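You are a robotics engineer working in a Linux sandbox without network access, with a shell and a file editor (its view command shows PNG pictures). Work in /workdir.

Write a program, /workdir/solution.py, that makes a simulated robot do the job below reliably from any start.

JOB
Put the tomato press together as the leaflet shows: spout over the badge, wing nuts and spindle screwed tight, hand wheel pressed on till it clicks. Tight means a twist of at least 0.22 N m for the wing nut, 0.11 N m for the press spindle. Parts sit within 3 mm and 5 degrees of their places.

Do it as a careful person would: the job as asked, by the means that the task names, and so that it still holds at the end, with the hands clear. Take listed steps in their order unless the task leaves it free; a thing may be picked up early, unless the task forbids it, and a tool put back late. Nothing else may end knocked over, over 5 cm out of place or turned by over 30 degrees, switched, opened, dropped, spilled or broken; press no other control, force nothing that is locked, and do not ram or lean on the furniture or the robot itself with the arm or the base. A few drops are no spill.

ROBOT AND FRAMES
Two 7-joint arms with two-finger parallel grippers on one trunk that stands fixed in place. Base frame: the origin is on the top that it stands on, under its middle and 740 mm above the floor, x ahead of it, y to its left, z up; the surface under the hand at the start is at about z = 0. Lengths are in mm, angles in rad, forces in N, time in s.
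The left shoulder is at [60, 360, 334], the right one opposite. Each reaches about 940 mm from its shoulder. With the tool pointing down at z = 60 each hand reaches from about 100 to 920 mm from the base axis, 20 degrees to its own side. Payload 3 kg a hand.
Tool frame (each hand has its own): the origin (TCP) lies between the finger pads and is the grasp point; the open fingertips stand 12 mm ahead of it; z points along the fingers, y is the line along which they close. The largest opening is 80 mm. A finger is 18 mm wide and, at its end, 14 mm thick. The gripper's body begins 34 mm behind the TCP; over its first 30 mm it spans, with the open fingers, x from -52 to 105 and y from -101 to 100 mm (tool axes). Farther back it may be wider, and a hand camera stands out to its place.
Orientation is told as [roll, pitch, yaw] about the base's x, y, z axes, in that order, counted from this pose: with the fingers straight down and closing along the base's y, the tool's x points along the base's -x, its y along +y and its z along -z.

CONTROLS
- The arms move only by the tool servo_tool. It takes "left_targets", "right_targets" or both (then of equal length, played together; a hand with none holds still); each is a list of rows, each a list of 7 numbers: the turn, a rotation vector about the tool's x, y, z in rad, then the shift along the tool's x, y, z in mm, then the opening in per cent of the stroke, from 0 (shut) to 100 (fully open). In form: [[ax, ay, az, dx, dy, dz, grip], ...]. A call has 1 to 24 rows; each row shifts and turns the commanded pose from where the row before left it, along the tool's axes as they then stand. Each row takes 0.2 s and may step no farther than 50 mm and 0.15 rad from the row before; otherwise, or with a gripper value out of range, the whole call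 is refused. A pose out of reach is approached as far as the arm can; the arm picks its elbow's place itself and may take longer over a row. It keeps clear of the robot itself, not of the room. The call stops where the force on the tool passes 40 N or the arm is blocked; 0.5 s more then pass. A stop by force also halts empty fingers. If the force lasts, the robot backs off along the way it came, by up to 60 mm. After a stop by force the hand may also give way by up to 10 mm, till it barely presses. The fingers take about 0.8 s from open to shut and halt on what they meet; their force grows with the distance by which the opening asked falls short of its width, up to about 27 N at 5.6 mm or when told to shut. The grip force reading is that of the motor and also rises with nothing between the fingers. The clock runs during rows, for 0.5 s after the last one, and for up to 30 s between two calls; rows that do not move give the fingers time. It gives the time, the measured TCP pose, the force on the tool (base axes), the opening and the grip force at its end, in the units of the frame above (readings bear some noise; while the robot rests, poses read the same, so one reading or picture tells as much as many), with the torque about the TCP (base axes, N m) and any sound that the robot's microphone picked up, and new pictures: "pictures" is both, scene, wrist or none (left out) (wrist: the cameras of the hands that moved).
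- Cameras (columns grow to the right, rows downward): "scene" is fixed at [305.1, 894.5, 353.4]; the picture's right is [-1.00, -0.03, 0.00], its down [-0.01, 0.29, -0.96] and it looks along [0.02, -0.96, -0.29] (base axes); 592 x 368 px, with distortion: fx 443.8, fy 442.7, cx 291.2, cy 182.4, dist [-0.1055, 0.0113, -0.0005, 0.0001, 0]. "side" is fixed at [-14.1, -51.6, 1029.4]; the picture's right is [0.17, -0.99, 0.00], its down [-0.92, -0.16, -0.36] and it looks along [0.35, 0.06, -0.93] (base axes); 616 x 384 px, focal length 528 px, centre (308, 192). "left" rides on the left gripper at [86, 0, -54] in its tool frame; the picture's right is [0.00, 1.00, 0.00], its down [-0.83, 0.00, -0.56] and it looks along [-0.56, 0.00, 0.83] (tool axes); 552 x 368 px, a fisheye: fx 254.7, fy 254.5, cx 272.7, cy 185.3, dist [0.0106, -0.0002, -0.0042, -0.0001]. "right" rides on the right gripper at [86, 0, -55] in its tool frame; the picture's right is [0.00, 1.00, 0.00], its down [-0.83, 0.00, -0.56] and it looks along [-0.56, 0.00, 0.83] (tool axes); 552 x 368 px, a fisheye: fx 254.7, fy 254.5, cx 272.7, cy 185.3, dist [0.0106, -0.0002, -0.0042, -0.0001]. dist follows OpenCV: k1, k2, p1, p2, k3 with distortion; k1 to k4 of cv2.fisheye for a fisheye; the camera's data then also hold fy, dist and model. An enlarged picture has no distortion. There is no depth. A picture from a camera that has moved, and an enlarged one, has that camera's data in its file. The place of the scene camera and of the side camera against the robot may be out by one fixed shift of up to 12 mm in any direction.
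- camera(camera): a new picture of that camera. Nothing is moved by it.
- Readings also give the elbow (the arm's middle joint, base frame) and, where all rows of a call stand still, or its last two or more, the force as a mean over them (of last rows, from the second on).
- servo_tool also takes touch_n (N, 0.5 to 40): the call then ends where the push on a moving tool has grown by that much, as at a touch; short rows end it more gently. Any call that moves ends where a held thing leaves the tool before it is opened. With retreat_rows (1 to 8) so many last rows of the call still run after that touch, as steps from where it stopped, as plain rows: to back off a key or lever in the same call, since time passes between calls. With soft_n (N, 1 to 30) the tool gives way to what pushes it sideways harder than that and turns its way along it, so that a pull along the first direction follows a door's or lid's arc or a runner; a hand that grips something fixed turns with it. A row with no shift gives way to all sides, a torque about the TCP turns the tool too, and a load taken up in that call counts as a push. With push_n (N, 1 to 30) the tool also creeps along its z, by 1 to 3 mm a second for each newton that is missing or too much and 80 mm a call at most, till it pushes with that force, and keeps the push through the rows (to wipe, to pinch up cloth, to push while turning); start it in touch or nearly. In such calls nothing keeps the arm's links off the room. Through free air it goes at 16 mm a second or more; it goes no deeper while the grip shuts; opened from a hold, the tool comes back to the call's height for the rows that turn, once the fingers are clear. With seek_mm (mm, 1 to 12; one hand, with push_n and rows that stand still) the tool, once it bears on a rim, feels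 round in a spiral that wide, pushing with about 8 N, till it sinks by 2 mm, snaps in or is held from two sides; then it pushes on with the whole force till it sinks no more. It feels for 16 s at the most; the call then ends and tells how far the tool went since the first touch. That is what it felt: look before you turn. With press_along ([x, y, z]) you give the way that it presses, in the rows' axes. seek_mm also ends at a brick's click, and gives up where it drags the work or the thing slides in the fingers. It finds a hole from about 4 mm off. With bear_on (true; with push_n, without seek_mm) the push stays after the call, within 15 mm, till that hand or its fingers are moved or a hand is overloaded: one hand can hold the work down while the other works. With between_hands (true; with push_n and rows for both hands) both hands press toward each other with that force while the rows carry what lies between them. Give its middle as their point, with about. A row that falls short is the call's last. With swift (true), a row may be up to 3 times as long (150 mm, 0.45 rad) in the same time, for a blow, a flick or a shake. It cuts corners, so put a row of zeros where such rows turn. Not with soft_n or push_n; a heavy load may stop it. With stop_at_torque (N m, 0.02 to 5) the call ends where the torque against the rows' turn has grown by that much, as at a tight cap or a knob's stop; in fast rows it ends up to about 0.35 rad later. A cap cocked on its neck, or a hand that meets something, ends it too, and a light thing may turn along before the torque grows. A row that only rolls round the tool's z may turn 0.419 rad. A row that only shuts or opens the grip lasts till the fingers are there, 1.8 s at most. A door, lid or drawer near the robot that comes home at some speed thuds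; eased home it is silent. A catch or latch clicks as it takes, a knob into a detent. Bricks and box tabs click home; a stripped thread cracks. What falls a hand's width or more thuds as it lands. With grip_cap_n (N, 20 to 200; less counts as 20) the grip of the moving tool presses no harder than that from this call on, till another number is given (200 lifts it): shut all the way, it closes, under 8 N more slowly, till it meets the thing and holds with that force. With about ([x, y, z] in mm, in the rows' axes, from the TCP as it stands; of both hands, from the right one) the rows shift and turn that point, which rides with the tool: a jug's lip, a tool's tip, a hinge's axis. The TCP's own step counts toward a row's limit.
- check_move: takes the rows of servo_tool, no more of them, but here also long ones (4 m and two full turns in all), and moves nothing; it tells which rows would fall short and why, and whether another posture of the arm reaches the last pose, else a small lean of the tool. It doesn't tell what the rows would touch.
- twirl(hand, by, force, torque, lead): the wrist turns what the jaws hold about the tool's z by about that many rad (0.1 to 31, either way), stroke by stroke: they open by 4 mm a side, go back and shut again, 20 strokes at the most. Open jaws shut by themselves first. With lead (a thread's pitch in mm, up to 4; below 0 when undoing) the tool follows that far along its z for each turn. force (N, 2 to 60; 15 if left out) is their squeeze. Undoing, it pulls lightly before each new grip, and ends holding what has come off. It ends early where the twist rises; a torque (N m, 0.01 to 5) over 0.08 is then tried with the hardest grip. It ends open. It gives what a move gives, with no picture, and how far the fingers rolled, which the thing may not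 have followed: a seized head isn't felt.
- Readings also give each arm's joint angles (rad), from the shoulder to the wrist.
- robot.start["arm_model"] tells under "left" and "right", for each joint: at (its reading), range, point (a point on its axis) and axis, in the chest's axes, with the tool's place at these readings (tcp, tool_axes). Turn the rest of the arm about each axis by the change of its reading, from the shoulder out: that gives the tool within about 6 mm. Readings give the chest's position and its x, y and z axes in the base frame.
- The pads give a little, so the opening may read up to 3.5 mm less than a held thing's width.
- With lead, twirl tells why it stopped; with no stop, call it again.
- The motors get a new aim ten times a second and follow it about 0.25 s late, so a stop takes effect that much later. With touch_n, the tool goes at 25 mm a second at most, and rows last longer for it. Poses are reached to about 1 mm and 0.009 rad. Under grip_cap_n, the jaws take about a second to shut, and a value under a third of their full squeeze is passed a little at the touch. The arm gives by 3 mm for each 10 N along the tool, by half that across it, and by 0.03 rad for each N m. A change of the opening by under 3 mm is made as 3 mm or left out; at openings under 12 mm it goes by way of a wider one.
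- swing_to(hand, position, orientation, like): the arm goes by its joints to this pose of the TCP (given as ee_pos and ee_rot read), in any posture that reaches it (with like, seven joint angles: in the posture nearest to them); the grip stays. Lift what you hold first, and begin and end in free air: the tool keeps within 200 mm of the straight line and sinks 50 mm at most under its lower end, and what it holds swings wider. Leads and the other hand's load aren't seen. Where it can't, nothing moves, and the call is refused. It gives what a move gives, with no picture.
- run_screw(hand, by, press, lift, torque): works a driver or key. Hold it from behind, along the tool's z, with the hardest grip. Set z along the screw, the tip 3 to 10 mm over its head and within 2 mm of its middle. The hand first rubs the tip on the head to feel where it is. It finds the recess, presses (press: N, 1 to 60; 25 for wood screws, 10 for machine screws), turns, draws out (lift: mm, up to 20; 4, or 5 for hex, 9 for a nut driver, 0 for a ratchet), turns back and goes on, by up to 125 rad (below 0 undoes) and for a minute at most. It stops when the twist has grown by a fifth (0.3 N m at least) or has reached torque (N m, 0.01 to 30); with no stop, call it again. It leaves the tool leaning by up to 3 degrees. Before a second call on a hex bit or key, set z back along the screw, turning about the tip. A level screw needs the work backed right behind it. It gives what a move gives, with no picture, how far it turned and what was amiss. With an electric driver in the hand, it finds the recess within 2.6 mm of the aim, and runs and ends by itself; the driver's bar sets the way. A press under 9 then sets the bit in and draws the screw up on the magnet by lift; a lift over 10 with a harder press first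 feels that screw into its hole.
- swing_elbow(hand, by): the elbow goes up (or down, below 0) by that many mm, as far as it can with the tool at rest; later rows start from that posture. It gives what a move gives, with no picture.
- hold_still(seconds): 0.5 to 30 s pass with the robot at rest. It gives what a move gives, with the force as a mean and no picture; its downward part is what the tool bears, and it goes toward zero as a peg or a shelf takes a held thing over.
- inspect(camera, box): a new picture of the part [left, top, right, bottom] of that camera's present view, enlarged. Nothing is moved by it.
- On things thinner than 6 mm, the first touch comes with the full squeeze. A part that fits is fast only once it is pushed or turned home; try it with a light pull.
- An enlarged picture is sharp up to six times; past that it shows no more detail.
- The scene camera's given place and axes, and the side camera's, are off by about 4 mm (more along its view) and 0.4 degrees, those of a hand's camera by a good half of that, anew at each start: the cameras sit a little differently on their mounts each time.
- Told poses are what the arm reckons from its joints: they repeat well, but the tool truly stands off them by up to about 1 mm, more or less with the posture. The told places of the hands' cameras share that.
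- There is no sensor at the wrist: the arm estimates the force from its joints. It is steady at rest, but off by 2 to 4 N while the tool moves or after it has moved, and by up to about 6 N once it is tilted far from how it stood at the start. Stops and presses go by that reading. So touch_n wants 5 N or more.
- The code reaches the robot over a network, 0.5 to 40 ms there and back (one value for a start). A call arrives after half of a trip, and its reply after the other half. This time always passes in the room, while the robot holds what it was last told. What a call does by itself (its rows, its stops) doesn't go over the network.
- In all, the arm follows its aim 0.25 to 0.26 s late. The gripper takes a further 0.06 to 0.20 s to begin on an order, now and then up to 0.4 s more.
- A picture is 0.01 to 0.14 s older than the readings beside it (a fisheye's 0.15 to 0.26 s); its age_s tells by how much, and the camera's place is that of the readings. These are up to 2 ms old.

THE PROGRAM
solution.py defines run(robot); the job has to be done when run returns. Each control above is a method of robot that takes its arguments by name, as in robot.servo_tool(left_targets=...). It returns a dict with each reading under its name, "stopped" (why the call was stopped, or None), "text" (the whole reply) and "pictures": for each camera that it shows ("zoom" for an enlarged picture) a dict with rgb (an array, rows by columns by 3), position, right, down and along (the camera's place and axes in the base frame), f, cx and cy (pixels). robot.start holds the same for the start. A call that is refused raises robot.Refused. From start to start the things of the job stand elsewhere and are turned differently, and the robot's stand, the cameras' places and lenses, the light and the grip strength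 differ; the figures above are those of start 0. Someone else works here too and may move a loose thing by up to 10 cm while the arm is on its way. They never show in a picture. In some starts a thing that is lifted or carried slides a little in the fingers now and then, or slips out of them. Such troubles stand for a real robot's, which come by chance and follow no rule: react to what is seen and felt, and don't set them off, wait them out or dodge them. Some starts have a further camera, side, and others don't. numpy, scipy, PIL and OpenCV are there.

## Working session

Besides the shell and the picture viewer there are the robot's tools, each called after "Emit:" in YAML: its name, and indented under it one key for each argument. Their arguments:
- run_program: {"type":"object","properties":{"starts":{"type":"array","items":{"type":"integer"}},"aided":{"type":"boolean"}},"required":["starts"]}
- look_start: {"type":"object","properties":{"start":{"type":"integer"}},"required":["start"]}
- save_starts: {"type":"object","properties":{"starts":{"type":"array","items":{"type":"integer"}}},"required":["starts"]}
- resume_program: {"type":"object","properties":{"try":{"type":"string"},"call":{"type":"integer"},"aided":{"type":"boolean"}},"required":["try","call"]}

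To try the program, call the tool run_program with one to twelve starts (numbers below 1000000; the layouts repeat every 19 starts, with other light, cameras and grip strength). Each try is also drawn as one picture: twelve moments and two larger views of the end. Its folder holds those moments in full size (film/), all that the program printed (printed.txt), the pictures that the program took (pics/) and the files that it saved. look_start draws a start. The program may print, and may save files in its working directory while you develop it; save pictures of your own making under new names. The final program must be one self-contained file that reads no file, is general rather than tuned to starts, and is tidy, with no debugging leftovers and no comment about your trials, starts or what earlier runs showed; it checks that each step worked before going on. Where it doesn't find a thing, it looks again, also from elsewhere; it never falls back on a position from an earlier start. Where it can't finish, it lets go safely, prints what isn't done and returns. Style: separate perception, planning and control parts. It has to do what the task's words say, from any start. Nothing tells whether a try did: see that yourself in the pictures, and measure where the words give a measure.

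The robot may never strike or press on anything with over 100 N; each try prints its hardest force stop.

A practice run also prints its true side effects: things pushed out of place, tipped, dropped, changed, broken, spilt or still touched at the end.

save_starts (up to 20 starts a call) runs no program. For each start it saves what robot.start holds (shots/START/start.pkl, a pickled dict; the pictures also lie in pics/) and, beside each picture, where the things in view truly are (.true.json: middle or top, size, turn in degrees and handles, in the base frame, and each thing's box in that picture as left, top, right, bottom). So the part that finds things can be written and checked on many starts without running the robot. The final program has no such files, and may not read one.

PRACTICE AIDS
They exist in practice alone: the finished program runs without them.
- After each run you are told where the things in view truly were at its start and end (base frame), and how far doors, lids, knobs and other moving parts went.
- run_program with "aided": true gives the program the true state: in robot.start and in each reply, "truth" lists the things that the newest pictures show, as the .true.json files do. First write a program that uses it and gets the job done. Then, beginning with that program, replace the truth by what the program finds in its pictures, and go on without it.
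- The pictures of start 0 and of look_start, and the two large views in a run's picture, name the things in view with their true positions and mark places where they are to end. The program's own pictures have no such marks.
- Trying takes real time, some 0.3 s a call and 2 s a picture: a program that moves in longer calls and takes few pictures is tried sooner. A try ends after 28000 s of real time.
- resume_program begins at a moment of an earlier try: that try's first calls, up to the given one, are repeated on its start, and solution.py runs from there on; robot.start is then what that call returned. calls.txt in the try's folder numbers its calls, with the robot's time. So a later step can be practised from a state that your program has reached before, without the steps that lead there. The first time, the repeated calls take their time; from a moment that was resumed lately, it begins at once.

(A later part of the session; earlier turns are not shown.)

```bash
cd /workdir && cat src/c_robot.py src/d_vision.py
```

```text
# ======================================================================================
# Robot model: arm kinematics and the space that arm and hand take up
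# ======================================================================================

SIDES = ("left", "right")
TOOL_DOWN = np.diag([-1.0, 1.0, -1.0, 1.0])
FULL_GAP = 80.0
FINGER_TIP = 12.0
CAMERA_MOUNT = shift(86.0, 0.0, -54.0) @ rot_y(-0.5986) @ rot_z(math.pi / 2)

HAND = Shape(
    profile_xz([(-21, -34), (-32, -100), (32, -100), (21, -34)], 104),
    box(-36, 36, -104, 104, -150, -100),
    box(-52, -25, -25, 25, -98, -56),
    cylinder(47, -150, -100),
    box(-16, 16, -16, 16, -30, 1, CAMERA_MOUNT),
    profile_xz([(28, -104), (90, -76), (84, -64), (28, -88)], 7),
)
FINGER = Shape(
    box(-9, 9, 0, 14, -8, FINGER_TIP),
    Prism([(2, -8), (15, -34), (27, -34), (14, -8)], -10.5, 10.5,
          np.array([[0.0, 0, 1, 0], [1, 0, 0, 0], [0, 1, 0, 0], [0, 0, 0, 1]])),
)
PALM = box(-24, 24, -70, 70, -36, -32).surface(5.0)


def finger_frames(gap):
    return [shift(y=gap / 2), rot_z(math.pi) @ shift(y=gap / 2)]


def pose_from_reading(position, angles):
    pose = shift(*position)
    pose[:3, :3] = Rotation.from_euler("xyz", angles).as_matrix()
    return pose @ TOOL_DOWN


def angles_of(pose):
    return Rotation.from_matrix((pose @ TOOL_DOWN)[:3, :3]).as_euler("xyz")


class Kinematics:
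    """One seven-joint arm. Joint vectors are in the convention of the readings."""

    LINKS = [(0, 0, 0), (0, 0, -1), (0, 316, 1), (82.5, 0, 1), (-82.5, 384, -1), (0, 0, 1), (88, 0, 1)]
    TOOL_LENGTH = 207.0
    BALL_RADIUS = 62.0
    # Balls that cover the links: (frame, x, y, z); frame 7 is the tool's.
    BALLS = np.array([
        (1, 0, 0, -65), (1, 0, 0, 65), (1, 0, -80, 0), (1, 0, -160, 0),
        (2, 0, 0, -80), (2, 40, 25, -35), (3, 0, 0, -52), (3, 0, 0, 52), (3, -45, 45, 25),
        (4, 0, 0, -270), (4, 0, 15, -200), (4, 0, 50, -130), (4, 0, 62, -60), (4, 0, 68, 0),
        (5, 0, 0, 0), (5, 88, 18, 0), (7, 0, 0, -150),
    ], float)
    HAND_BALLS = np.array([(0, y, z) for y in (-72, -25, 25, 72) for z in (-66, -115)]
                          + [(85, 0, -70), (0, -28, -12), (0, 28, -12)], float)
    HAND_BALL_RADIUS = 38.0

    def __init__(self, side, start):
        model = start["arm_model"][side]
        self.side = side
        self.shoulder = np.array(model["point"][0]) + start["chest position"]
        self.limits = np.array(model["range"])
        mirror = -1.0 if side == "left" else 1.0
        self.signs = np.array([mirror, 1, mirror, -1, mirror, -1, mirror])
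        self.offsets = np.array([0, 0, 0, 0, 0, math.pi, mirror * math.pi / 4])
        self.stroke_start = self.limits[6].mean() - mirror * math.pi / 2
        self.shunned = []    # postures that the robot has refused
        self.owners = self.BALLS[:, 0].astype(int)
        self.centres = self.BALLS[:, 1:].copy()
        self.centres[np.isin(self.owners, (2, 4)), 1] *= mirror
        self.centres[self.owners == 3, 2] *= mirror
        self.flange = shift(z=self.TOOL_LENGTH) @ rot_z(math.pi - mirror * math.pi / 4)

    def frames(self, joints):
        """The seven joint frames and the tool's, for n joint vectors: n x 8 x 4 x 4."""
        angles = np.atleast_2d(joints) * self.signs + self.offsets
        frame, frames = shift(*self.shoulder), []
        for (a, d, quarter), angle in zip(self.LINKS, angles.T):
            spin = np.tile(np.eye(4), (len(angle), 1, 1))
            spin[:, 0, 0] = spin[:, 1, 1] = np.cos(angle)
            spin[:, 1, 0], spin[:, 0, 1] = np.sin(angle), -np.sin(angle)
            frame = frame @ (shift(x=a) @ rot_x(quarter * math.pi / 2) @ shift(z=d)) @ spin
            frames.append(frame)
        return np.stack(frames + [frame @ self.flange], 1)

    def tool(self, joints):
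        return self.frames(joints)[0, 7]

    def balls(self, frames):
        """Centres of the arm's balls and of the hand's."""
        owner = frames[:, self.owners]
        arm = np.einsum("nkij,kj->nki", owner[..., :3, :3], self.centres) + owner[..., :3, 3]
        hand = self.HAND_BALLS @ frames[:, 7, :3, :3].transpose(0, 2, 1) + frames[:, 7, None, :3, 3]
        return arm, hand

    def slack(self, joints):
        """How far the joint nearest to its limit is from it."""
        return np.minimum(joints - self.limits[:, 0], self.limits[:, 1] - joints).min(-1)

    def postures(self, poses, samples=81):
        """All postures for the tool poses, sampled over the last joint: (pose index, joints)."""
        wrist_frames = np.asarray(poses) @ inverse(self.flange)
        index = np.repeat(np.arange(len(wrist_frames)), samples)
        q7 = np.tile(np.linspace(-2.8, 2.8, samples), len(wrist_frames))
        frame = wrist_frames[index]
        x6 = frame[:, :3, 0] * np.cos(q7)[:, None] - frame[:, :3, 1] * np.sin(q7)[:, None]
        y6 = -frame[:, :3, 2]
        span = frame[:, :3, 3] - 88 * x6 - self.shoulder
        a, b = 316 * 384 - 82.5 ** 2, -82.5 * 700
        with np.errstate(invalid="ignore"):
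            cosine = ((span ** 2).sum(1) - 2 * 82.5 ** 2 - 316 ** 2 - 384 ** 2) / 2 / math.hypot(a, b)
            q4 = math.atan2(b, a) - np.arccos(cosine)
            c4, s4 = np.cos(q4)[:, None], np.sin(q4)[:, None]
            across, along = 82.5 * c4 + 316 * s4 - 82.5, 316 * c4 - 82.5 * s4 + 384
            u, v = (span * x6).sum(1), (span * y6).sum(1)
            spread = np.arccos(along[:, 0] / np.hypot(u, v))
        found = []
        for branch in (-1, 1):
            q6 = (np.arctan2(u, v) + branch * spread) % (2 * math.pi)
            c6, s6 = np.cos(q6)[:, None], np.sin(q6)[:, None]
            z5, x5 = s6 * x6 + c6 * y6, c6 * x6 - s6 * y6
            x4 = (span - along * z5) / across
            q5 = np.arctan2((x4 * np.cross(x6, y6)).sum(1), (x4 * x5).sum(1))
            x3, z3 = c4 * x4 - s4 * z5, s4 * x4 + c4 * z5
            for lean in (-1, 1):
                q2 = lean * np.arccos(np.clip(z3[:, 2], -1, 1))
                q1 = np.arctan2(lean * z3[:, 1], lean * z3[:, 0])
                c1, s1 = np.cos(q1), np.sin(q1)
                q3 = np.arctan2(x3[:, 1] * c1 - x3[:, 0] * s1,
                                (x3[:, 0] * c1 + x3[:, 1] * s1) * np.cos(q2) - x3[:, 2] * np.sin(q2))
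                found.append(np.stack([q1, q2, q3, q4, q5, q6, q7], 1))
        joints = (np.concatenate(found) - self.offsets) * self.signs
        valid = self.slack(joints) > 0.03
        return np.tile(index, 4)[valid], joints[valid]

    def follow(self, joints, pose):
        """The posture for the pose that is reached from the given one with least motion."""
        joints = np.array(joints, float)
        for _ in range(12):
            frames = self.frames(joints)[0]
            tool = frames[7]
            error = np.r_[(pose[:3, 3] - tool[:3, 3]) / 300, rotation_vector(pose @ inverse(tool))]
            if np.abs(error).max() < 3e-4:
                return joints
            axes = frames[:7, :3, 2] * self.signs[:, None]
            jacobian = np.c_[np.cross(axes, tool[:3, 3] - frames[:7, :3, 3]) / 300, axes].T
            joints += jacobian.T @ np.linalg.solve(jacobian @ jacobian.T + 1e-4 * np.eye(6), error)
        return None


# ======================================================================================
# Perception I: pictures, and fitting a part's edges to them
# ======================================================================================

def camera_pose(picture):
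    axes = np.column_stack([picture["right"], picture["down"], picture["along"]])
    pose = shift(*picture["position"])
    pose[:3, :3] = Rotation.from_matrix(axes).as_matrix()
    return pose


def look_up(image, pixels):
    """Bilinear samples of an image; zero outside it."""
    flat = pixels.reshape(-1, 2).astype(np.float32)
    padded = np.pad(flat, ((0, -len(flat) % 512 + 512), (0, 0))).reshape(-1, 512, 2)
    values = cv2.remap(image, padded, None, cv2.INTER_LINEAR)
    return values.reshape(-1, *image.shape[2:])[:len(flat)].reshape(*pixels.shape[:-1], *image.shape[2:])


class View:
    """A picture without distortion, with its camera and the things known to block its sight."""

    def __init__(self, rgb, pose, focal, centre, blockers=()):
        self.rgb, self.pose, self.focal, self.centre = rgb, pose, focal, np.array(centre, float)
        self.blockers = list(blockers)
        self.size = np.array(rgb.shape[1::-1])
        smooth = cv2.GaussianBlur(rgb.astype(np.float32), (0, 0), 1.0)
        gx, gy = (cv2.Sobel(smooth, cv2.CV_32F, *order, scale=1 / 8) for order in ((1, 0), (0, 1)))
        tensor = np.stack([(gx * gx).mean(2), (gx * gy).mean(2), (gy * gy).mean(2)], -1)
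        grain = np.percentile(np.sqrt(tensor[::3, ::3, 0] + tensor[::3, ::3, 2]), 40)
        brightness = cv2.GaussianBlur(smooth.mean(2), (0, 0), 4.0)
        self.tensor = tensor / ((0.012 * brightness + 1.5 * grain + 0.05) ** 2)[..., None]
        self.chroma = -np.diff(np.log(smooth + 4), axis=2)    # red against green, green against blue
        self.wood = np.zeros(2)                               # the chroma of the table in this camera

    @property
    def eye(self):
        return self.pose[:3, 3]

    def project(self, points):
        local = (points - self.eye) @ self.pose[:3, :3]
        return local[..., :2] / np.maximum(local[..., 2:], 1.0) * self.focal + self.centre

    def rays(self, pixels):
        flat = (np.asarray(pixels, float) - self.centre) / self.focal
        return unit(np.concatenate([flat, np.ones_like(flat[..., :1])], -1) @ self.pose[:3, :3].T)

    def shows(self, points, border=3):
        pixels = self.project(points)
        return ((pixels > border) & (pixels < self.size - 1 - border)).all(-1)

    def pixel_size(self, point):
        return np.linalg.norm(point - self.eye) / self.focal

    def edge_strength(self, pixels, direction):
        """0 to 1: how clearly an edge runs through each pixel in the given direction."""
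        return directed_strength(look_up(self.tensor, pixels), direction[..., 0], direction[..., 1])

    def layers(self):
        """The strength of edges in eight directions."""
        return [(255 * directed_strength(self.tensor, math.cos(a), math.sin(a)) ** 2).astype(np.uint8)
                for a in circle_of(8) / 2]

    def edge_maps(self, tolerance):
        """For each direction: how much an edge within the tolerance (in pixels) stands out against
        edges of other directions. Also gives the scale of the maps."""
        block, width = max(1, int(tolerance / 1.5)), 2 * int(round(0.8 * tolerance)) + 1
        grown = [cv2.dilate(layer, np.ones((width, width), np.uint8))[::block, ::block] for layer in self.layers]
        maps = np.array([cv2.GaussianBlur(g.astype(np.float32), (0, 0), 0.6 * tolerance / block) for g in grown])
        return (maps - 0.8 * maps.mean(0)) / 255, 1 / block

    def tint(self, name, points):
        """0 to 1: how clearly the picture has the named colour where the points show."""
        red, yellow = np.moveaxis(look_up(self.chroma, self.project(points)) - self.wood, -1, 0)
        excess = {"red": red - 0.12, "brass": yellow - 0.13 - np.abs(red + 0.03), "grey": np.minimum(-0.1 - red, -yellow)}
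        return np.clip(excess[name] / 0.1, 0, 1)


def directed_strength(tensor, c, s):
    xx, xy, yy = np.moveaxis(tensor, -1, 0)
    along = np.maximum(xx * c * c + 2 * xy * c * s + yy * s * s, 0)
    excess = np.maximum(np.sqrt(np.maximum(xx + yy - along, 0)) - 1.5 * np.sqrt(along), 0)
    return excess / (excess + 1.0)


def hidden_by(shape, pose, points, eye):
    """Which points the shape at this pose hides from the eye."""
    to_local = inverse(pose)
    points, eye = apply(to_local, points), apply(to_local, eye)
    directions = unit(eye - points)
    with np.errstate(divide="ignore", invalid="ignore"):
        bounds = (np.stack([shape.low - 0.5, shape.high + 0.5])[:, None] - points) / directions
    first = np.maximum(bounds.min(0).max(1), 0.8)
    last = np.minimum(bounds.max(0).min(1), np.linalg.norm(eye - points, axis=1))
    hidden = last > first
    if hidden.any():
        count = int(np.clip((last - first)[hidden].max() / 1.5, 6, 70))
        depths = first[hidden, None] + (last - first)[hidden, None] * np.linspace(0, 1, count) ** 1.4
        samples = points[hidden, None] + depths[..., None] * directions[hidden, None]
        hidden[hidden] = shape.contains(samples, 0.15).any(1)
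    return hidden


def visible_edges(shape, pose, view, others=()):
    """Points and tangents, in the shape's frame, of the edges that the view should show."""
    field = view.pixel_size(apply(pose, shape.middle)) * view.size[0]
    step = float(np.clip(min(shape.reach / 16, field / 70), 1.0, 6.0))
    points, tangents = shape.edges(apply(inverse(pose), view.eye), step)
    world = apply(pose, points)
    seen = view.shows(world)
    seen &= np.abs((unit(world - view.eye) * (tangents @ pose[:3, :3].T)).sum(1)) < 0.95
    for blocker, place in [(shape, pose), *view.blockers, *others]:
        seen[seen] = ~hidden_by(blocker, place, world[seen], view.eye)
    return points[seen], tangents[seen]


def match_edges(view, points, tangents, spread):
    """For each edge point: the normal across the line of sight, how far off the picture's edge
    lies along it (mm), and how sure that is."""
    normals = unit(np.cross(tangents, points - view.eye))
    pixel = view.pixel_size(points.mean(0))
    spread = max(spread, 1.2 * pixel)
    step = max(0.7 * pixel, spread / 8)
    offsets = np.arange(-int(2.5 * spread / step) - 1, int(2.5 * spread / step) + 2) * step
    direction = unit(view.project(points + 0.2 * tangents) - view.project(points))
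    profile = view.edge_strength(view.project(points[:, None] + offsets[:, None] * normals[:, None]),
                                 direction[:, None])
    before, here, after = profile[:, :-2], profile[:, 1:-1], profile[:, 2:]
    peak = offsets[1:-1] + step * np.clip((after - before) / np.maximum(4 * here - 2 * before - 2 * after, 1e-6), -0.5, 0.5)
    weight = ((here > before) & (here >= after)) * here ** 3 * np.exp(-0.5 * (peak / spread) ** 2)
    total = weight.sum(1)
    return normals, (weight * peak).sum(1) / (total + 1e-9), total / (total + 0.08)


def edge_equations(view, pose, edges, spread, pivot):
    """Normal equations for a small turn about the pivot and a shift that align the edges."""
    if len(edges[0]) < 4:
        return np.zeros((6, 6)), np.zeros(6)
    points = apply(pose, edges[0])
    normals, offsets, weights = match_edges(view, points, edges[1] @ pose[:3, :3].T, spread)
    rows = np.c_[np.cross(points - pivot, normals), normals]
    weights = weights / (0.3 * spread + view.pixel_size(pivot)) ** 2 / 4
    return (rows.T * weights) @ rows, (rows.T * weights) @ offsets


def discount_size(matrix, vector, sight, doubt):
    """The equations if, by its size in the picture, a thing's distance is known only within the doubt."""
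    along = np.r_[0.0, 0.0, 0.0, unit(sight)]
    column = matrix @ along
    gain = column / (along @ column + 1 / doubt ** 2)
    return matrix - np.outer(gain, column), vector - gain * (along @ vector)


def nudged(pose, twist, pivot):
    return shift(*(pivot + twist[3:])) @ turn(twist[:3]) @ shift(*-pivot) @ pose


FREE = (0.5, 0.5, 0.5, 30.0, 30.0, 30.0)
LEVEL = (1e-4, 1e-4, 0.5, 30.0, 30.0, 30.0)


def fit_pose(shape, pose, views, spreads=(3.0, 1.5, 0.7, 0.35), doubt=FREE, others=(), about=None):
    """The pose near the given one at which the shape's edges lie on those of the pictures.
    doubt: how far the pose may be off, as turns and shifts (base axes) of a point of the shape;
    or their covariance."""
    prior, total = np.linalg.inv(doubt if np.ndim(doubt) == 2 else np.diag(np.square(doubt))), np.zeros(6)
    size_doubt = 0.45 / np.median(shape.high - shape.low)
    for spread in spreads:
        edges = [visible_edges(shape, pose, view, others) for view in views]
        for _ in range(5):
            pivot = apply(pose, shape.middle if about is None else about)
            matrix, vector = prior.copy(), -prior @ total
            for view, seen in zip(views, edges):
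                sight = apply(pose, shape.middle) - view.eye
                a, b = discount_size(*edge_equations(view, pose, seen, spread, pivot), sight,
                                     size_doubt * np.linalg.norm(sight))
                matrix, vector = matrix + a, vector + b
            twist = 1.3 * np.linalg.solve(matrix, vector)
            pose, total = nudged(pose, twist, pivot), total + twist
            if np.linalg.norm(twist[3:]) + shape.reach * np.linalg.norm(twist[:3]) < 0.04 * spread:
                break
    return pose


def confirmed_edges(shape, pose, views, others=(), tolerance=0.5):
    """0 to 1 for each of the shape's visible edge points: how well the pictures confirm it."""
    values = [np.zeros(0)]
    for view in views:
        points, tangents = visible_edges(shape, pose, view, others)
        if len(points) >= 4:
            values.append(match_edges(view, apply(pose, points), tangents @ pose[:3, :3].T, tolerance)[2])
    return np.concatenate(values)


def edge_support(shape, pose, views, others=(), tolerance=0.5):
    """0 to 1: the share of the shape's visible edges that the pictures confirm."""
    values = confirmed_edges(shape, pose, views, others, tolerance)
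    return float(values.sum() / (len(values) + 4))


NARROWING = (3.0, 1.5, 0.7, 0.35)


def best_fit(shape, pose, views, doubt, others=(), about=None, widest=3.0):
    """Like fit_pose, but a wide search is believed only where it does better than a narrow one.
    Also gives the share of the edges that the pictures confirm."""
    best = pose, -1.0
    for first in reversed(range(NARROWING.index(widest), len(NARROWING) - 1)):
        found = fit_pose(shape, pose, views, NARROWING[first:], doubt, others, about)
        support = edge_support(shape, found, views, others, 0.3)
        best = (found, support) if support > best[1] + 0.005 else best
    return best


def held_pose(shape, grip, view, downs):
    """The pose of a held part in the tool's frame, from a picture in that frame, and how well it fits.
    It may have swung between the pads, or slid in one of the directions that have been down."""
    about = apply(inverse(grip), (0, 0, 4))
    slides = np.c_[np.zeros((len(downs), 3)), np.multiply(downs, (1, 0, 1))]
    doubt = np.diag(np.square((0.05, 0.05, 0.05, 0.35, 0.5, 0.35))) + 4.0 * slides.T @ slides / len(slides)
    best = best_fit(shape, grip, [view], doubt, about=about)
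    if best[1] < 0.6:
        starts = [shift(*far * slides.mean(0)[3:]) @ shift(x, 0, 4) @ rot_y(pitch) @ shift(z=-4) @ grip
                  for far, x, pitch in itertools.product((0, 4, 8), (-3, 0, 3), (-0.3, 0, 0.3))]
        poses = [fit_pose(shape, start, [view], doubt=(0.15, 0.2, 0.1, 2.0, 0.7, 2.0), about=about) for start in starts]
        other = max(((pose, edge_support(shape, pose, [view], (), 0.3)) for pose in poses), key=lambda fit: fit[1])
        best = other if other[1] > best[1] + 0.06 else best
    return best


# Straight edges of a finger pad, in the finger's frame.
PAD_EDGES = np.array([
    [(8.8, 2.5, -5.3), (8.8, 8.5, -5.3)], [(-8.8, 2.0, -5.3), (-8.8, 8.5, -5.3)],
    [(8.8, 9.39, -4.3), (8.8, 9.39, 7.0)], [(6.8, 8.24, -5.3), (-7.8, 8.24, -5.3)],
    [(7.1, 2.0, 11.18), (7.1, 9.0, 11.18)], [(-8.8, 0.0, -4.8), (-8.8, 0.0, -0.3)]])


def pad_edges(gap, side):
    points = np.linspace(PAD_EDGES[:, 0], PAD_EDGES[:, 1], 8, axis=1).reshape(-1, 3) + [0, gap / 2, 0]
    tangents = np.repeat(unit(PAD_EDGES[:, 1] - PAD_EDGES[:, 0]), 8, axis=0)
    return points * [1, side, 1], tangents * [1, side, 1]


def true_mount(shots):
    """Where the camera sits on the hand, from pictures of the pads: (view in the tool frame, pad edges).
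    Returns the correction to the told camera pose, and how well the pads fit."""
    told = shots[0][0].pose
    grid = np.stack(np.meshgrid(spaced(-7.5, 7.5, 0.3), spaced(-7.5, 7.5, 0.3), spaced(-12, 12, 1.0)), -1).reshape(-1, 3)
    offsets, score = grid @ told[:3, :3].T, 0.0
    for view, (points, tangents) in shots:
        direction = unit(view.project(points + tangents) - view.project(points))[::2]
        score = score + view.edge_strength(view.project(points[::2] + offsets[:, None]), direction).sum(1)
    pads, total = shift(*offsets[np.argmax(score)]), np.zeros(6)
    prior = np.diag([1 / 0.002 ** 2] * 3 + [0.0] * 3)
    for spread in np.repeat((0.4, 0.25, 0.15, 0.1), 6):
        matrix, vector = prior + 0.01 * np.eye(6), -prior @ total
        for view, edges in shots:
            a, b = edge_equations(view, pads, edges, spread, np.zeros(3))
            matrix, vector = matrix + 4 * a, vector + 4 * b
        twist = np.linalg.solve(matrix, vector)
        pads, total = nudged(pads, twist, np.zeros(3)), total + twist
    support = np.mean([match_edges(view, apply(pads, p), t, 0.1)[2].mean() for view, (p, t) in shots])
    return inverse(told) @ inverse(pads) @ told, support
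```

```bash
cd /workdir && cat src/e_ascene.py src/e_bsearch.py
```

```text
class Scene:
    """What is known about the table."""

    def __init__(self):
        self.loose, self.built, self.boards, self.others = [], [], [], []
        self.walls = (690.0, -530.0)

    def bodies(self, without=()):
        return [b for b in self.loose + self.built + self.boards + self.others if b not in without]

    def blockers(self, without=()):
        return [(b.shape, b.pose) for b in self.loose + self.built if b not in without]

    def part(self, kind):
        return next(b for b in self.built if b.kind == kind)

    def build(self, body):
        """From now on the body is a part of the press."""
        self.loose.remove(body)
        body.seat = inverse(self.built[0].pose) @ body.pose
        self.built.append(body)

    def press_shape(self):
        return joined((body.shape, body.seat) for body in self.built)

    def shift_press(self, change):
        for body in self.built:
            body.pose = change @ body.pose

    def flats(self):
        """The level tops on which things may lie: (body, height of its top)."""
        tops = {"base": BASE_TOP, "crossbar": 16.0, "drying board": BOARD_TOP, "peg board": BOARD_TOP}
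        return [(b, b.pose[2, 3] + tops[b.kind]) for b in self.boards + self.built if b.kind in tops]

    def ground(self, points, inset=0.0):
        """The height of the top that lies under each point."""
        heights = np.zeros(len(points))
        for body, top in self.flats():
            heights[body.covers(points, inset) & (points[:, 2] > top - 20)] = top
        for peg in self.pegs(WASHER_PEGS):
            heights[np.linalg.norm(points[:, :2] - peg[:2, 3], axis=1) < 7 - inset / 2] = WASHER_PEG_TOP
        return heights

    def clearance(self, body):
        """How far a body is above what it lies on."""
        points = body.surface(3.0)
        return (points[:, 2] - self.ground(points, 2.5)).min()

    def set_down(self, body):
        """Take out a small error in the height at which a loose body was seen."""
        clearance = self.clearance(body)
        if abs(clearance) < 6:
            body.pose = moved(body.pose, -clearance * UP)

    def resting_places(self, places):
        """Those of the places at which a thing could lie, each at the height of what it would lie on."""
        keep = (places[:, 0] < self.walls[0]) & (places[:, 1] > self.walls[1])
        places = places[keep]
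        found = [places + self.ground(places + 20 * UP)[:, None] * UP]
        found += [places[body.covers(places)] + top * UP for body, top in self.flats() if top > 50]
        for peg in self.pegs(WASHER_PEGS):
            found.append(places[np.linalg.norm(places[:, :2] - peg[:2, 3], axis=1) < 12] + WASHER_PEG_TOP * UP)
        return np.concatenate(found)

    def pegs(self, frames):
        return [board.pose @ frame for board in self.boards if board.kind == "peg board" for frame in frames]


# ======================================================================================
# Perception II: finding things on the table
# ======================================================================================

class Look(NamedTuple):
    """How a kind of thing appears: its colour, and how it may lie (tilts about its x axis, in degrees)."""

    tint: str
    tilts: tuple = (0,)
    round: bool = True
    mark: Shape = None      # a small piece of it that tells how it is turned
    turns: int = 1          # in how many ways it looks the same apart from that


LOOKS = {
    "leaflet": Look("grey", round=False),
    "drying board": Look("grey", round=False),
    "peg board": Look("grey", round=False, mark=Shape(SPINDLE_TUBE), turns=2),
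    "base": Look("red", round=False, mark=Shape(BADGE), turns=2),
    "crossbar": Look("red", (0, 13, 26, 90), round=False),
    "basin": Look("grey", mark=Shape(SPOUT), turns=120),
    "drum": Look("grey", (0, 90)),
    "plate": Look("red", (0, 122)),
    "disc": Look("grey"),
    "wheel": Look("grey", (0, 22, 43, 180)),
    "sleeve": Look("grey", (0, 90)),
    "washer": Look("grey"),
    "spindle": Look("grey", (90, 78)),
    "button": Look("brass", (0, 30, 90, 180)),
    "nut": Look("brass", (0, 85, 125, 180), round=False),
}
SURE, PLAUSIBLE = 0.56, 0.36    # likenesses
TABLE_AREA = np.array([[90.0, -620.0], [680.0, 660.0]])


def grid_over(area, step):
    axes = [np.arange(low, high, step) for low, high in zip(*area)]
    return np.stack(np.meshgrid(*axes, [0.0], indexing="ij"), -1).reshape(-1, 3)


def wood_chroma(views):
    """The colour of the table top, which fills most of these pictures."""
    ground = grid_over([(100, -480), (520, 560)], 10.0)
    chroma = np.concatenate([look_up(view.chroma, view.project(ground[view.shows(ground)])) for view in views])
    return np.median(chroma[chroma[:, 0] > np.percentile(chroma[:, 0], 45)], axis=0)


def facing_points(shape, pose, view, others):
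    """Points of the shape's surface that the view shows, apart from those on its outline."""
    points = apply(pose, shape.surface(round(float(min(shape.reach / 7, 3 * np.ptp([shape.low, shape.high], axis=0).min())), 1)))
    points = points[view.shows(points)]
    points = points[hidden_by(shape, pose, points + 30 * unit(points - view.eye), view.eye)]
    for blocker in [*view.blockers, *others]:
        points = points[~hidden_by(*blocker, points, view.eye)]
    return points


def tint_share(tint, shape, pose, views, others=()):
    values = [view.tint(tint, facing_points(shape, pose, view, others)) for view in views]
    return np.concatenate(values + [[0.0]]).mean()


def turned_by_mark(body, views, others, farthest):
    """The body's pose, turned about its axis so that its mark (spout, badge or tube) is where it shows."""
    look = LOOKS[body.kind]

    def merit(pose):
        blockers = [(body.shape, pose), *others]
        if body.kind == "base":
            return tint_share("grey", look.mark, pose, views, blockers)
        return (confirmed_edges(look.mark, pose, views, blockers, 2.0 if look.turns == 2 else 1.0) - 0.3).sum()

    angles = sorted(wrap(circle_of(look.turns)), key=abs)
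    return max((body.pose @ rot_z(a) for a in angles if abs(a) <= farthest), key=merit)


def lying_poses(kind, tilt):
    """The poses in which a thing lies on the ground with this tilt, its middle over the origin."""
    shape = SHAPES[kind]
    pose = rot_x(math.radians(tilt)) @ shift(*-shape.middle)
    pose = moved(pose, -apply(pose, shape.surface(6.0))[:, 2].min() * UP)
    return [pose] if LOOKS[kind].round and tilt % 180 == 0 else [rot_z(yaw) @ pose for yaw in circle_of(32)]


def likely_places(kind, views, places):
    """Those of the places around which the pictures have the colour of this kind of thing."""
    size = np.sort(SHAPES[kind].high - SHAPES[kind].low)
    around = [(0, 0, 0)] + [(math.cos(a), math.sin(a), 0) for a in circle_of(6)]
    points = places[:, None] + (0.3 if size[1] > 80 else 0.2) * size[1] * np.array(around) + min(size[0] / 2, 12) * UP
    total, count = np.zeros(len(places)), np.zeros(len(places))
    for view in views:
        shown = view.shows(points[:, 0], 8)
        total[shown] += view.tint(LOOKS[kind].tint, points[shown]).mean(1)
        count[shown] += 1
    return places[(count > 1) & (total > (0.3 if size[1] < 80 else 0.45) * count)]


@functools.lru_cache(maxsize=None)
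def outline_from(kind, direction, distance):
    """A few points, and their tangents, of the edges that are seen from a place in the thing's frame."""
    shape = SHAPES[kind]
    eye = shape.middle + distance * unit(direction)
    points, tangents = shape.edges(eye, shape.reach / 6)
    seen = np.flatnonzero(~hidden_by(shape, np.eye(4), points, eye))
    seen = seen[::len(seen) // 90 + 1]
    return points[seen], tangents[seen]


def outline_scores(kind, pose, places, view, maps, scale):
    """How well a thing's edges, shifted to each place, meet those of the picture: (sums, counts)."""
    middle = places.mean(0)
    sight = apply(inverse(pose), view.eye - middle) - SHAPES[kind].middle
    points, tangents = outline_from(kind, tuple(np.round(4 * unit(sight))), 450.0)
    points, tangents = apply(pose, points), tangents @ pose[:3, :3].T
    direction = view.project(middle + points + 0.2 * tangents) - view.project(middle + points)
    layers = np.round(np.arctan2(direction[:, 1], direction[:, 0]) / (math.pi / 8)).astype(np.int32) % 8
    offsets, points = ((p @ view.pose[:3, :3]).T.astype(np.float32) for p in (places - view.eye, points))
    x, y, z = offsets[:, :, None] + points[:, None]
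    zoom = np.float32(view.focal * scale) / np.maximum(z, 1)
    columns, rows = ((v * zoom + np.float32(c * scale + 0.5)).astype(np.int32) for v, c in zip((x, y), view.centre))
    inside = (columns > 0) & (rows > 0) & (columns < maps.shape[2]) & (rows < maps.shape[1])
    values = maps.take((layers * maps.shape[1] + rows) * maps.shape[2] + columns, mode="clip")
    return (values * inside).sum(1), inside.sum(1) + 0.15 * len(layers)


def peaks_of(scores, places, apart):
    first = np.argmax(scores)
    far = np.flatnonzero(np.linalg.norm(places - places[first], axis=1) > apart)
    return [first, far[np.argmax(scores[far])]] if len(far) else [first]


class Match(NamedTuple):
    body: Body
    likeness: float     # 0 to 1: the share of its edges and colour that the pictures confirm
    merit: float        # for comparing it with other readings of the same pictures


class Search:
    """Looks for one kind of thing in a set of pictures."""

    def __init__(self, kind, views, scene, area=TABLE_AREA, carried=(), without=()):
        """carried: bodies that stand on the thing; without: bodies of the scene to leave out of account."""
        self.kind, self.shape, self.views, self.scene, self.area = kind, SHAPES[kind], views, scene, area
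        self.tolerance = float(np.clip(self.shape.reach / 11, 1.5, 12.0))
        self.known = scene.bodies(without)
        self.blockers, self.maps = scene.blockers(without), {}
        self.carried = [(body.shape, body.seat) for body in carried]
        self.least_colour = 0.2

    def tiles(self):
        """The places that are worth trying, in groups that are seen from much the same direction."""
        places = grid_over(self.area, 1.4 * self.tolerance)
        if self.kind in GRASPS:
            places = self.scene.resting_places(places)
        for body in self.scene.others:
            places = places[~body.covers(places)]
        places = likely_places(self.kind, self.views, places)
        cells = places // max(120.0, 2 * self.shape.reach)
        tiles = np.unique(cells, axis=0, return_inverse=True)[1].ravel()
        return [places[tiles == k] for k in np.unique(tiles)]

    def rough_poses(self, tilt, count, near=()):
        """The likeliest poses with this tilt, anywhere or near the given points."""
        found = []
        for tile in self.tiles:
            if len(near):
                tile = tile[np.linalg.norm(tile[:, None, :2] - np.array(near)[:, :2], axis=-1).min(1) < 25]
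            seeing = [view for view in self.views if view.shows(tile).sum() > 0.05 * len(tile)]
            for view in set(seeing) - set(self.maps):
                self.maps[view] = view.edge_maps(self.tolerance / view.pixel_size(tile[0]))
            for pose in lying_poses(self.kind, tilt) if seeing else ():
                sums, counts = sum(np.array(outline_scores(self.kind, pose, tile, v, *self.maps[v])) for v in seeing)
                found += [(sums[k] / counts[k], moved(pose, tile[k])) for k in peaks_of(sums / counts, tile, self.shape.reach)]
        kept = []
        for _, pose in sorted(found, key=lambda item: -item[0]):
            rivals = [p for p in kept if np.linalg.norm(apply(p - pose, self.shape.middle)) < self.shape.reach]
            if len(kept) < count and len(rivals) < 2 and all(np.abs(p - pose)[:3, :3].max() > 0.6 for p in rivals):
                kept.append(pose)
        return kept

    def surroundings(self, pose):
        middle = apply(pose, self.shape.middle)
        return ([view for view in self.views if view.shows(middle, -0.6 * self.shape.reach / view.pixel_size(middle))],
                [b for b in self.blockers if np.linalg.norm(apply(b[1], b[0].middle) - middle) < 250]
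                + [(shape, pose @ seat) for shape, seat in self.carried])

    def refined(self, pose, widest=None, level=None):
        """The best match near this pose. A thing that starts out level stays so."""
        views, others = self.surroundings(pose)
        level = abs(pose[2, 2]) > 0.99999 if level is None else level
        doubt = (1e-4, 1e-4, 0.3, 20, 20, 1.5) if level else (0.25, 0.25, 0.3, 6, 6, 3)
        spreads = [s for s in (8.0, 4.0, 2.0) if s < (widest or 1.4 * self.tolerance)] + [1.0, 0.5]
        body = Body(self.kind, fit_pose(self.shape, pose, views, spreads, doubt, others))
        edges = confirmed_edges(self.shape, body.pose, views, others)
        colour = min(1.0, self.least_colour + tint_share(LOOKS[self.kind].tint, self.shape, body.pose, views, others) / 0.8)
        likeness = colour * edges.sum() / (len(edges) + 8)
        points = body.surface(6.0)
        clearance = abs((points[:, 2] - self.scene.ground(points)).min())
        merit = likeness + 0.1 * math.log(1 + len(edges) / max(len(views), 1)) + 0.04 * level
        return Match(body, likeness, merit - (0 if level else 0.025 * np.clip(clearance - 1.5, 0, 4)))

    def polished(self, match, turn_doubt=math.pi):
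        """The match, or a better one right beside it."""
        body = match.body
        if LOOKS[self.kind].mark:
            match = self.refined(turned_by_mark(body, *self.surroundings(body.pose), turn_doubt), 1.5)
        starts = [moved(match.body.pose, 3 * np.array([math.cos(a), math.sin(a), 0])) for a in circle_of(4)]
        matches = [match] + [self.refined(pose, 1.5) for pose in starts]
        if self.kind in GRASPS:
            matches.append(self.refined(match.body.pose, 2.5, level=False))
        return max(matches, key=lambda m: m.merit)

    def distinct(self, matches):
        kept = []
        for match in sorted(matches, key=lambda m: -m.merit):
            if not any(overlap(match.body, other) for other in self.known + [m.body for m in kept]):
                kept.append(match)
        return kept

    def best(self, count, hints=()):
        """Up to so many bodies. If the hints are borne out, no other pose is tried."""
        matches = [self.refined(pose) for pose in hints]
        if sum(m.likeness > SURE for m in self.distinct(matches)) >= count:
            return [m.body for m in self.distinct(matches)[:count]]
        for tilt in LOOKS[self.kind].tilts:
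            sure = [m.body.middle for m in self.distinct(matches) if m.likeness > SURE]
            poses = self.rough_poses(tilt, 2 * count + 1) if len(sure) < count else self.rough_poses(tilt, 2 * count, sure)
            matches += [self.refined(pose) for pose in poses]
        matches = self.distinct(matches)
        matches[:count] = [self.polished(m) for m in matches[:count]]
        note(self.kind, [(round(m.likeness, 2), m.body.middle.round(), round(math.degrees(tilt_of(m.body.pose)))) for m in matches[:count + 1]])
        return [m.body for m in matches[:count] if m.likeness > PLAUSIBLE]

    def mark_shows(self, match):
        mark, pose = LOOKS[self.kind].mark, match.body.pose
        return not mark or edge_support(mark, pose, self.views, [(self.shape, pose), *self.blockers], 0.7) > 0.5

    def close_up(self, pose):
        """The best match in close views of a thing that should lie at this pose. Colour counts for
        little here, as polished parts mirror what is around them."""
        self.least_colour = 0.7
        match = self.polished(max((self.refined(pose, widest) for widest in (1.5, 5.0)), key=lambda m: m.merit), 0.25)
        if match.likeness < 0.7 or not self.mark_shows(match):
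            poses = [pose for tilt in LOOKS[self.kind].tilts for pose in self.rough_poses(tilt, 3)]
            match = self.polished(max([match] + [self.refined(pose) for pose in poses], key=lambda m: m.merit))
        return match if self.mark_shows(match) else match._replace(likeness=0.0)


def overlap(body, other):
    """Whether two bodies claim the same place."""
    apart = np.linalg.norm(body.middle - other.middle)
    if "board" in body.kind:
        return other.shape.reach > 160 and other.covers(body.surface(12.0)).mean() > 0.1
    if body.kind == other.kind:
        return apart < 0.8 * np.sort(body.shape.high - body.shape.low)[1]
    return "board" not in other.kind and apart < body.shape.reach + other.shape.reach and \
        other.shape.contains(apply(inverse(other.pose), body.surface(6.0)), 1.0).mean() > 0.15


def table_edge(views, axis, distances, span):
    """Where the wood ends along a base axis: that of the distances at which it gives way to grey."""
    steps = []
    for view in views:
        points = np.zeros((len(distances), len(span), 3))
        points[..., axis], points[..., 1 - axis] = distances[:, None], span
        grey = np.where(view.shows(points), look_up(view.chroma, view.project(points))[..., 0], np.nan)
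        steps.append(grey[:-6] - grey[6:])
    steps = np.concatenate(steps, 1)
    seen = np.isfinite(steps).sum(1)
    drop = np.clip(np.nan_to_num(steps), -0.2, 0.2).sum(1) / (seen + 20)
    note("edge", axis, distances[3 + np.argmax(drop)], drop.max())
    return distances[3 + np.argmax(drop)] if drop.max() > 0.03 else None


def usual_poses(kind, scene):
    """Where parts of this kind are kept when they are on their pegs."""
    pegs = {"sleeve": (SLEEVE_PEGS, BOARD_TOP), "washer": (WASHER_PEGS, WASHER_PEG_TOP)}
    frames, height = pegs.get(kind, ((), 0))
    return [moved(peg, height * UP) for peg in scene.pegs(frames)]


def read_walls(scene, views):
    front = table_edge(views, 0, np.arange(620, 1000, 2.0), np.arange(-500, 600, 10.0))
    side = table_edge(views, 1, np.arange(-470, -900, -2.0), np.arange(100, 680, 10.0))
    scene.walls = (front - 3 if front else scene.walls[0], side + 3 if side else scene.walls[1])


def read_table(scene, views, wide_views, held=None):
    """Bring the scene up to date from pictures of the whole table. Returns whether they show the press."""
    before, scene.loose = [body for body in scene.loose if body is not held], []
    present = [body.kind for body in scene.built + [held] if body]
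    if not scene.others:
        scene.others = Search("leaflet", views + wide_views, scene).best(1)
    boards, scene.boards = scene.boards, []
    for kind in ("drying board", "peg board"):
        known = [board for board in boards if board.kind == kind]
        scene.boards += Search(kind, views, scene).best(1, [board.pose for board in known]) or known
    press, scene.built = scene.built, []
    found = Search("base", views, scene, carried=press[1:]).best(1, [base.pose for base in press[:1]])
    for body in scene.boards + found:
        body.pose = moved(body.pose, -body.pose[2, 3] * UP)
    scene.built = press or found
    if found:
        scene.shift_press(found[0].pose @ inverse(scene.built[0].pose))
    for kind in LOOKS:
        count = sum(fit.kind == kind for fit in LEAFLET_STEPS) - present.count(kind)
        if kind in GRASPS and count:
            hints = [body.pose for body in before if body.kind == kind] + usual_poses(kind, scene)
            scene.loose += Search(kind, views, scene).best(count, hints)
    for body in scene.loose:
        scene.set_down(body)
    scene.loose += [held] if held else []
    return bool(found)
```

```bash
cd /workdir && cat src/e_planning.py
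```

```text
# ======================================================================================
# Planning: free space, postures and paths
# ======================================================================================

MAST = Shape(cylinder(60, 0, 80), box(-40, 90, -26, 26, 0, 125), cylinder(30, 0, 900, frame=shift(-45)))
SHELF_DEPTH, SHELF_UNDERSIDE = 260.0, 725.0
PEDESTAL_RADIUS = 76.0


class HeightMap:
    """The height of everything that stands on the table, seen from above."""

    CORNER, SIZE, CELL = np.array([-150.0, -750.0]), np.array([960.0, 1620.0]), 1.5
    BLOCK = 8

    def __init__(self, bodies):
        self.heights = np.zeros((self.SIZE / self.CELL).astype(int), np.float32)
        for points in [MAST.surface(4.0)] + [b.surface(4.0 if b.shape.reach > 200 else 1.4) for b in bodies]:
            np.maximum.at(self.heights, self.cells(points, self.CELL, self.heights), points[:, 2])
        self._grown = {}

    def raised(self, height, nearest_x):
        """The map as if things of this height stood everywhere beyond the given x."""
        result, first = copy.copy(self), int((nearest_x - self.CORNER[0]) / self.CELL)
        result.heights, result._grown = self.heights.copy(), {}
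        result.heights[first:] = np.maximum(self.heights[first:], height)
        return result

    def cells(self, points, size, grid):
        index = ((points[..., :2] - self.CORNER) / size).astype(np.int32)
        return np.clip(index[..., 0], 0, grid.shape[0] - 1), np.clip(index[..., 1], 0, grid.shape[1] - 1)

    def height(self, points, margin):
        """The greatest height within the margin around each point."""
        if margin not in self._grown:
            width = 2 * int(round(margin / self.CELL)) + 1
            disc = cv2.getStructuringElement(cv2.MORPH_ELLIPSE, (width, width))
            self._grown[margin] = cv2.dilate(self.heights, disc)
        return self._grown[margin][self.cells(points, self.CELL, self.heights)]

    def ball_height(self, centres, radius):
        """The lowest height that a ball's centre may have at each place."""
        size = self.CELL * self.BLOCK
        if ("ball", radius) not in self._grown:
            rows, columns = self.heights.shape
            coarse = self.heights.reshape(rows // self.BLOCK, self.BLOCK, -1, self.BLOCK).max((1, 3))
            n = int(radius / size) + 1
            padded, grown = np.pad(coarse, n), np.zeros_like(coarse)
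            for i, j in itertools.product(range(-n, n + 1), repeat=2):
                gap = max(0.0, math.hypot(i, j) - 0.7) * size
                if gap < radius:
                    window = padded[n + i:n + i + len(coarse), n + j:n + j + coarse.shape[1]]
                    grown = np.maximum(grown, window + math.sqrt(radius ** 2 - gap ** 2))
            self._grown["ball", radius] = grown
        grown = self._grown["ball", radius]
        return grown[self.cells(centres, size, grown)]


def transform_all(poses, points):
    return points.astype(np.float32) @ poses[:, :3, :3].transpose(0, 2, 1).astype(np.float32) \
        + poses[:, None, :3, 3].astype(np.float32)


def nearest(first, second):
    """For each of n sets of points, the least distance to another set (or to its own n-th set)."""
    second = second[None] if second.ndim == 2 else second
    return np.sqrt(((first[:, :, None] - second[:, None]) ** 2).sum(-1).min((1, 2)))


def finger_points(gap, step):
    return np.concatenate([apply(frame, FINGER.surface(step)) for frame in finger_frames(gap)])


class FreeSpace:
    """What one arm may do while the other arm and all things stand still."""

    def __init__(self, heights, walls, arm, other_arm, other_joints):
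        self.heights, self.arm = heights, arm
        self.front_wall, self.side_wall = walls
        self.pedestals = np.array([arm.shoulder[:2], other_arm.shoulder[:2]])
        balls, hand = other_arm.balls(other_arm.frames(other_joints))
        self.other = np.concatenate([balls[0], hand[0]])

    def _above(self, points, margin, rise):
        return (points[..., 2] > self.heights.height(points, margin) + rise).all(1)

    def _from_walls(self, points):
        return np.minimum(self.front_wall - points[..., 0], points[..., 1] - self.side_wall).min(1)

    def _from_shelf(self, points):
        return np.hypot(np.maximum(0, self.front_wall - SHELF_DEPTH - points[..., 0]),
                        np.maximum(0, SHELF_UNDERSIDE - points[..., 2])).min(1)

    def fingers_free(self, poses, gap, margin):
        return self._above(transform_all(poses, finger_points(gap, 3.0)), margin, 0.7)

    def hand_free(self, poses, gap, margin):
        """Whether the hand fits at each pose; the fingers may come nearer to things than its body."""
        poses = np.asarray(poses)
        free = self.fingers_free(poses, gap, margin)
        for step in (18.0, 7.0):
            body = transform_all(poses[free], HAND.surface(step))
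            free[free] = self._above(body, margin + 4.0, margin + 1.0) & (self._from_walls(body) > 30)
        return free

    def _room(self, frames):
        """The least room, beyond a basic allowance, between this arm and walls, shelf and robot."""
        balls, hand = self.arm.balls(frames)
        big, small = self.arm.BALL_RADIUS, self.arm.HAND_BALL_RADIUS
        room = [self._from_walls(balls[:, 2:]) - big - 12, self._from_walls(hand) - small - 12,
                self._from_shelf(balls) - big, self._from_shelf(hand) - small - 25,
                SHELF_UNDERSIDE - hand[..., 2].max(1) - small,
                nearest(balls[:, 2:], self.other) - 2 * big - 12, nearest(hand, self.other) - big - small - 12,
                (nearest(balls[:, -6:], balls[:, :3]) - 2 * big + 8) / 2.5, nearest(hand, balls[:, :10]) - big - small - 5]
        for points, radius in ((balls[:, 9:], big - 20), (hand, small - 10)):
            off_axis = np.linalg.norm(points[:, :, None, :2] - self.pedestals, axis=-1).min(-1)
            room.append(np.maximum(off_axis - PEDESTAL_RADIUS, points[..., 2] - 400).min(1) - radius)
        return np.min(room, axis=0)

    def _arm_above(self, frames, margin):
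        outer = self.arm.balls(frames)[0][:, 2:-1]
        return (outer[..., 2] > self.heights.ball_height(outer, self.arm.BALL_RADIUS + margin)).all(1)

    def arm_free(self, joints, margin=12.0, room=None):
        joints = np.atleast_2d(joints)
        frames = self.arm.frames(joints)
        return self._arm_above(frames, margin) & (self.arm.slack(joints) > 0.02) \
            & (self._room(frames) > (margin if room is None else room))

    def hovers(self, tools, points, margin=12.0):
        """Whether the given points of hand and load are well above all things at each tool pose."""
        return self._above(transform_all(np.asarray(tools), points), margin + 10, margin + 6)

    def travel_free(self, joints, points, margin=12.0, room=None):
        joints = np.atleast_2d(joints)
        free = self.arm_free(joints, margin, room)
        free[free] = self.hovers(self.arm.frames(joints[free])[:, 7], points, margin)
        return free

    def welcome(self, joints):
        """Whether postures are well away from those that the robot has refused."""
        refused = np.reshape(self.arm.shunned, (-1, 7))
        return (np.linalg.norm(np.atleast_2d(joints)[:, None] - refused, axis=-1) > 0.25).all(1)

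    def strain(self, joints):
        """A measure of how awkward postures are."""
        frames = self.arm.frames(joints)
        axes = frames[:, :7, :3, 2]
        jacobian = np.concatenate([np.cross(axes, frames[:, 7:, :3, 3] - frames[:, :7, :3, 3]) / 400, axes], 2)
        agility = np.linalg.svd(jacobian, compute_uv=False)[:, -1]
        near_limit = np.maximum(0, 0.4 - np.minimum(joints - self.arm.limits[:, 0], self.arm.limits[:, 1] - joints))
        return (12 * (near_limit ** 2).sum(1) + 12 * np.maximum(0, 0.22 - agility)
                + np.maximum(0, 600 - frames[:, 3, 2, 3]) / 150
                + np.maximum(0, 25 - self._room(frames)) / 15
                + 0.25 * (joints[:, [0, 2]] ** 2).sum(1) + 0.08 * joints[:, 4] ** 2)

    def best_postures(self, poses, near=None, wrist_room=False):
        """For each pose the best free posture and its cost; the cost is infinite where there is none."""
        best, cost = np.zeros((len(poses), 7)), np.full(len(poses), np.inf)
        if len(poses):
            index, joints = self.arm.postures(poses)
            keep = (np.abs(joints[:, [0, 2, 4]]) < 2.2).all(1)
            keep[keep] = self.arm_free(joints[keep], 8.0, 5.0) & self.welcome(joints[keep])
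            index, joints = index[keep], joints[keep]
            costs = self.strain(joints)
            if wrist_room:
                costs += 3.0 * np.abs(joints[:, 6] - self.arm.stroke_start)
            if near is not None:
                costs += 0.15 * np.linalg.norm(joints - near, axis=1)
            order = np.argsort(-costs)
            best[index[order]], cost[index[order]] = joints[order], costs[order]
        return best, cost

    def lookout(self, eye, aim, near, points):
        """A posture in which the hand's camera looks from about this place at the aim, or None."""
        poses, misses = [], []
        for offset in ((0, 0, 0), (0, 0, 40), (30, 0, 0), (-30, 0, 0), (0, 30, 0), (0, -30, 0)):
            camera = shift(*np.add(eye, offset))
            along = unit(aim - camera[:3, 3])
            for sign in (1, -1):
                right = unit(np.cross(np.cross(along, (0, sign, 0)), along))
                camera[:3, :3] = np.c_[right, np.cross(along, right), along]
                poses.append(camera @ rot_x(-0.19) @ inverse(CAMERA_MOUNT))
                misses.append(np.linalg.norm(offset) / 40)
        joints, costs = self.best_postures(poses, near)
        order = [k for k in np.argsort(costs + misses) if costs[k] < np.inf]
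        return next((joints[k] for k in order if self.travel_free(joints[k], points)[0]), None)

    def glide(self, joints, goal):
        """The posture after a straight move of the tool, or None if the arm is not free all the way."""
        start = self.arm.tool(joints)
        length = np.linalg.norm(goal[:3, 3] - start[:3, 3]) + 150 * np.linalg.norm(rotation_vector(inverse(start) @ goal))
        passed = [joints]
        for share in spaced(0.0, 1.0, 30 / max(length, 1.0))[1:]:
            passed.append(self.arm.follow(passed[-1], blend(start, goal, share)))
            if passed[-1] is None or np.abs(passed[-1] - passed[-2]).max() > 0.5:
                return None
        room = min(3.0, self._room(self.arm.frames(joints))[0] - 1)
        return passed[-1] if self.arm_free(np.array(passed[1:]), 4.0, room).all() else None

    def way_free(self, joints, way, points):
        """Whether the tool may move straight from pose to pose, near to where it hovers."""
        for start, end in zip(way, way[1:]):
            if not self.hovers([blend(start, end, share) for share in np.linspace(0, 1, 9)[1:]], points, 2.0).all():
                return False
            joints = self.glide(joints, end)
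            if joints is None:
                return False
        return True

    def rise_clear(self, joints, points, least):
        """The posture straight above this one from which the arm may travel, or None."""
        tool = self.arm.tool(joints)
        for lift in least + np.arange(0, 260, 20):
            raised = moved(tool, lift * UP)
            if self.hovers([raised], points, 13.0)[0]:
                hover = self.glide(joints, raised)
                if hover is None or self.travel_free(hover, points, room=-math.inf)[0]:
                    return hover
        return None

    def above(self, joints, points):
        """This posture if the arm may travel from it, else one straight above it, else None."""
        return joints if self.travel_free(joints, points, 9.0, -math.inf)[0] else self.rise_clear(joints, points, 10)

    def _line_free(self, start, end, points):
        steps = int(np.abs((end - start) * [1, 1, 1, 1, 0.6, 0.6, 0.3]).sum() / 0.04) + 2
        line = np.linspace(start, end, steps + 1)[1:-1]
        room = min(9.0, self._room(self.arm.frames([start, end])).min() - 1)
        if self.welcome([start, end]).all() and not self.welcome(line).all():
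            return False
        return all(self.travel_free(part, points, 7.0, room).all() for part in (line[::5], line))

    def path(self, start, goal, points):
        """Joint waypoints from start to goal (two random trees, then cut short), or None."""
        if self._line_free(start, goal, points):
            return [goal]
        random = np.random.default_rng(len(self.arm.shunned))
        trees = [[[start]], [[goal]]]
        for attempt in range(1500):
            branches = trees[attempt % 2]
            anchor = branches[random.integers(len(branches))][-1] if attempt % 3 == 2 else \
                start + random.uniform() * (goal - start)
            target = anchor + random.normal(0, random.uniform(0.15, min(0.3 + attempt / 100, 1.2)), 7)
            if not (self.travel_free(target, points)[0] and self.welcome(target)[0]):
                continue
            reached = []
            for tree in trees:
                for branch in sorted(tree, key=lambda b: np.linalg.norm(b[-1] - target) + 0.3 * len(b))[:2]:
                    if self._line_free(branch[-1], target, points):
                        reached.append(branch + [target])
                        tree.append(reached[-1])
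                        break
            if len(reached) == 2:
                return self._shorten(reached[0] + reached[1][-2::-1], points, random)[1:]
        return None

    def _shorten(self, path, points, random):
        for _ in range(25):
            k = int(random.integers(1, len(path) - 1))
            if self._line_free(path[k - 1], path[k + 1], points):
                path = path[:k] + path[k + 1:]
                if len(path) == 2:
                    break
                continue
            share = random.uniform(0.2, 0.8)
            between = path[k - 1] + share * (path[k + 1] - path[k - 1])
            nearer = path[k] + random.uniform(0.1, 0.5, 7) * (between - path[k])
            if self.travel_free(nearer, points, 9.0)[0] and self._line_free(path[k - 1], nearer, points) \
                    and self._line_free(nearer, path[k + 1], points):
                path[k] = nearer
        return path
```

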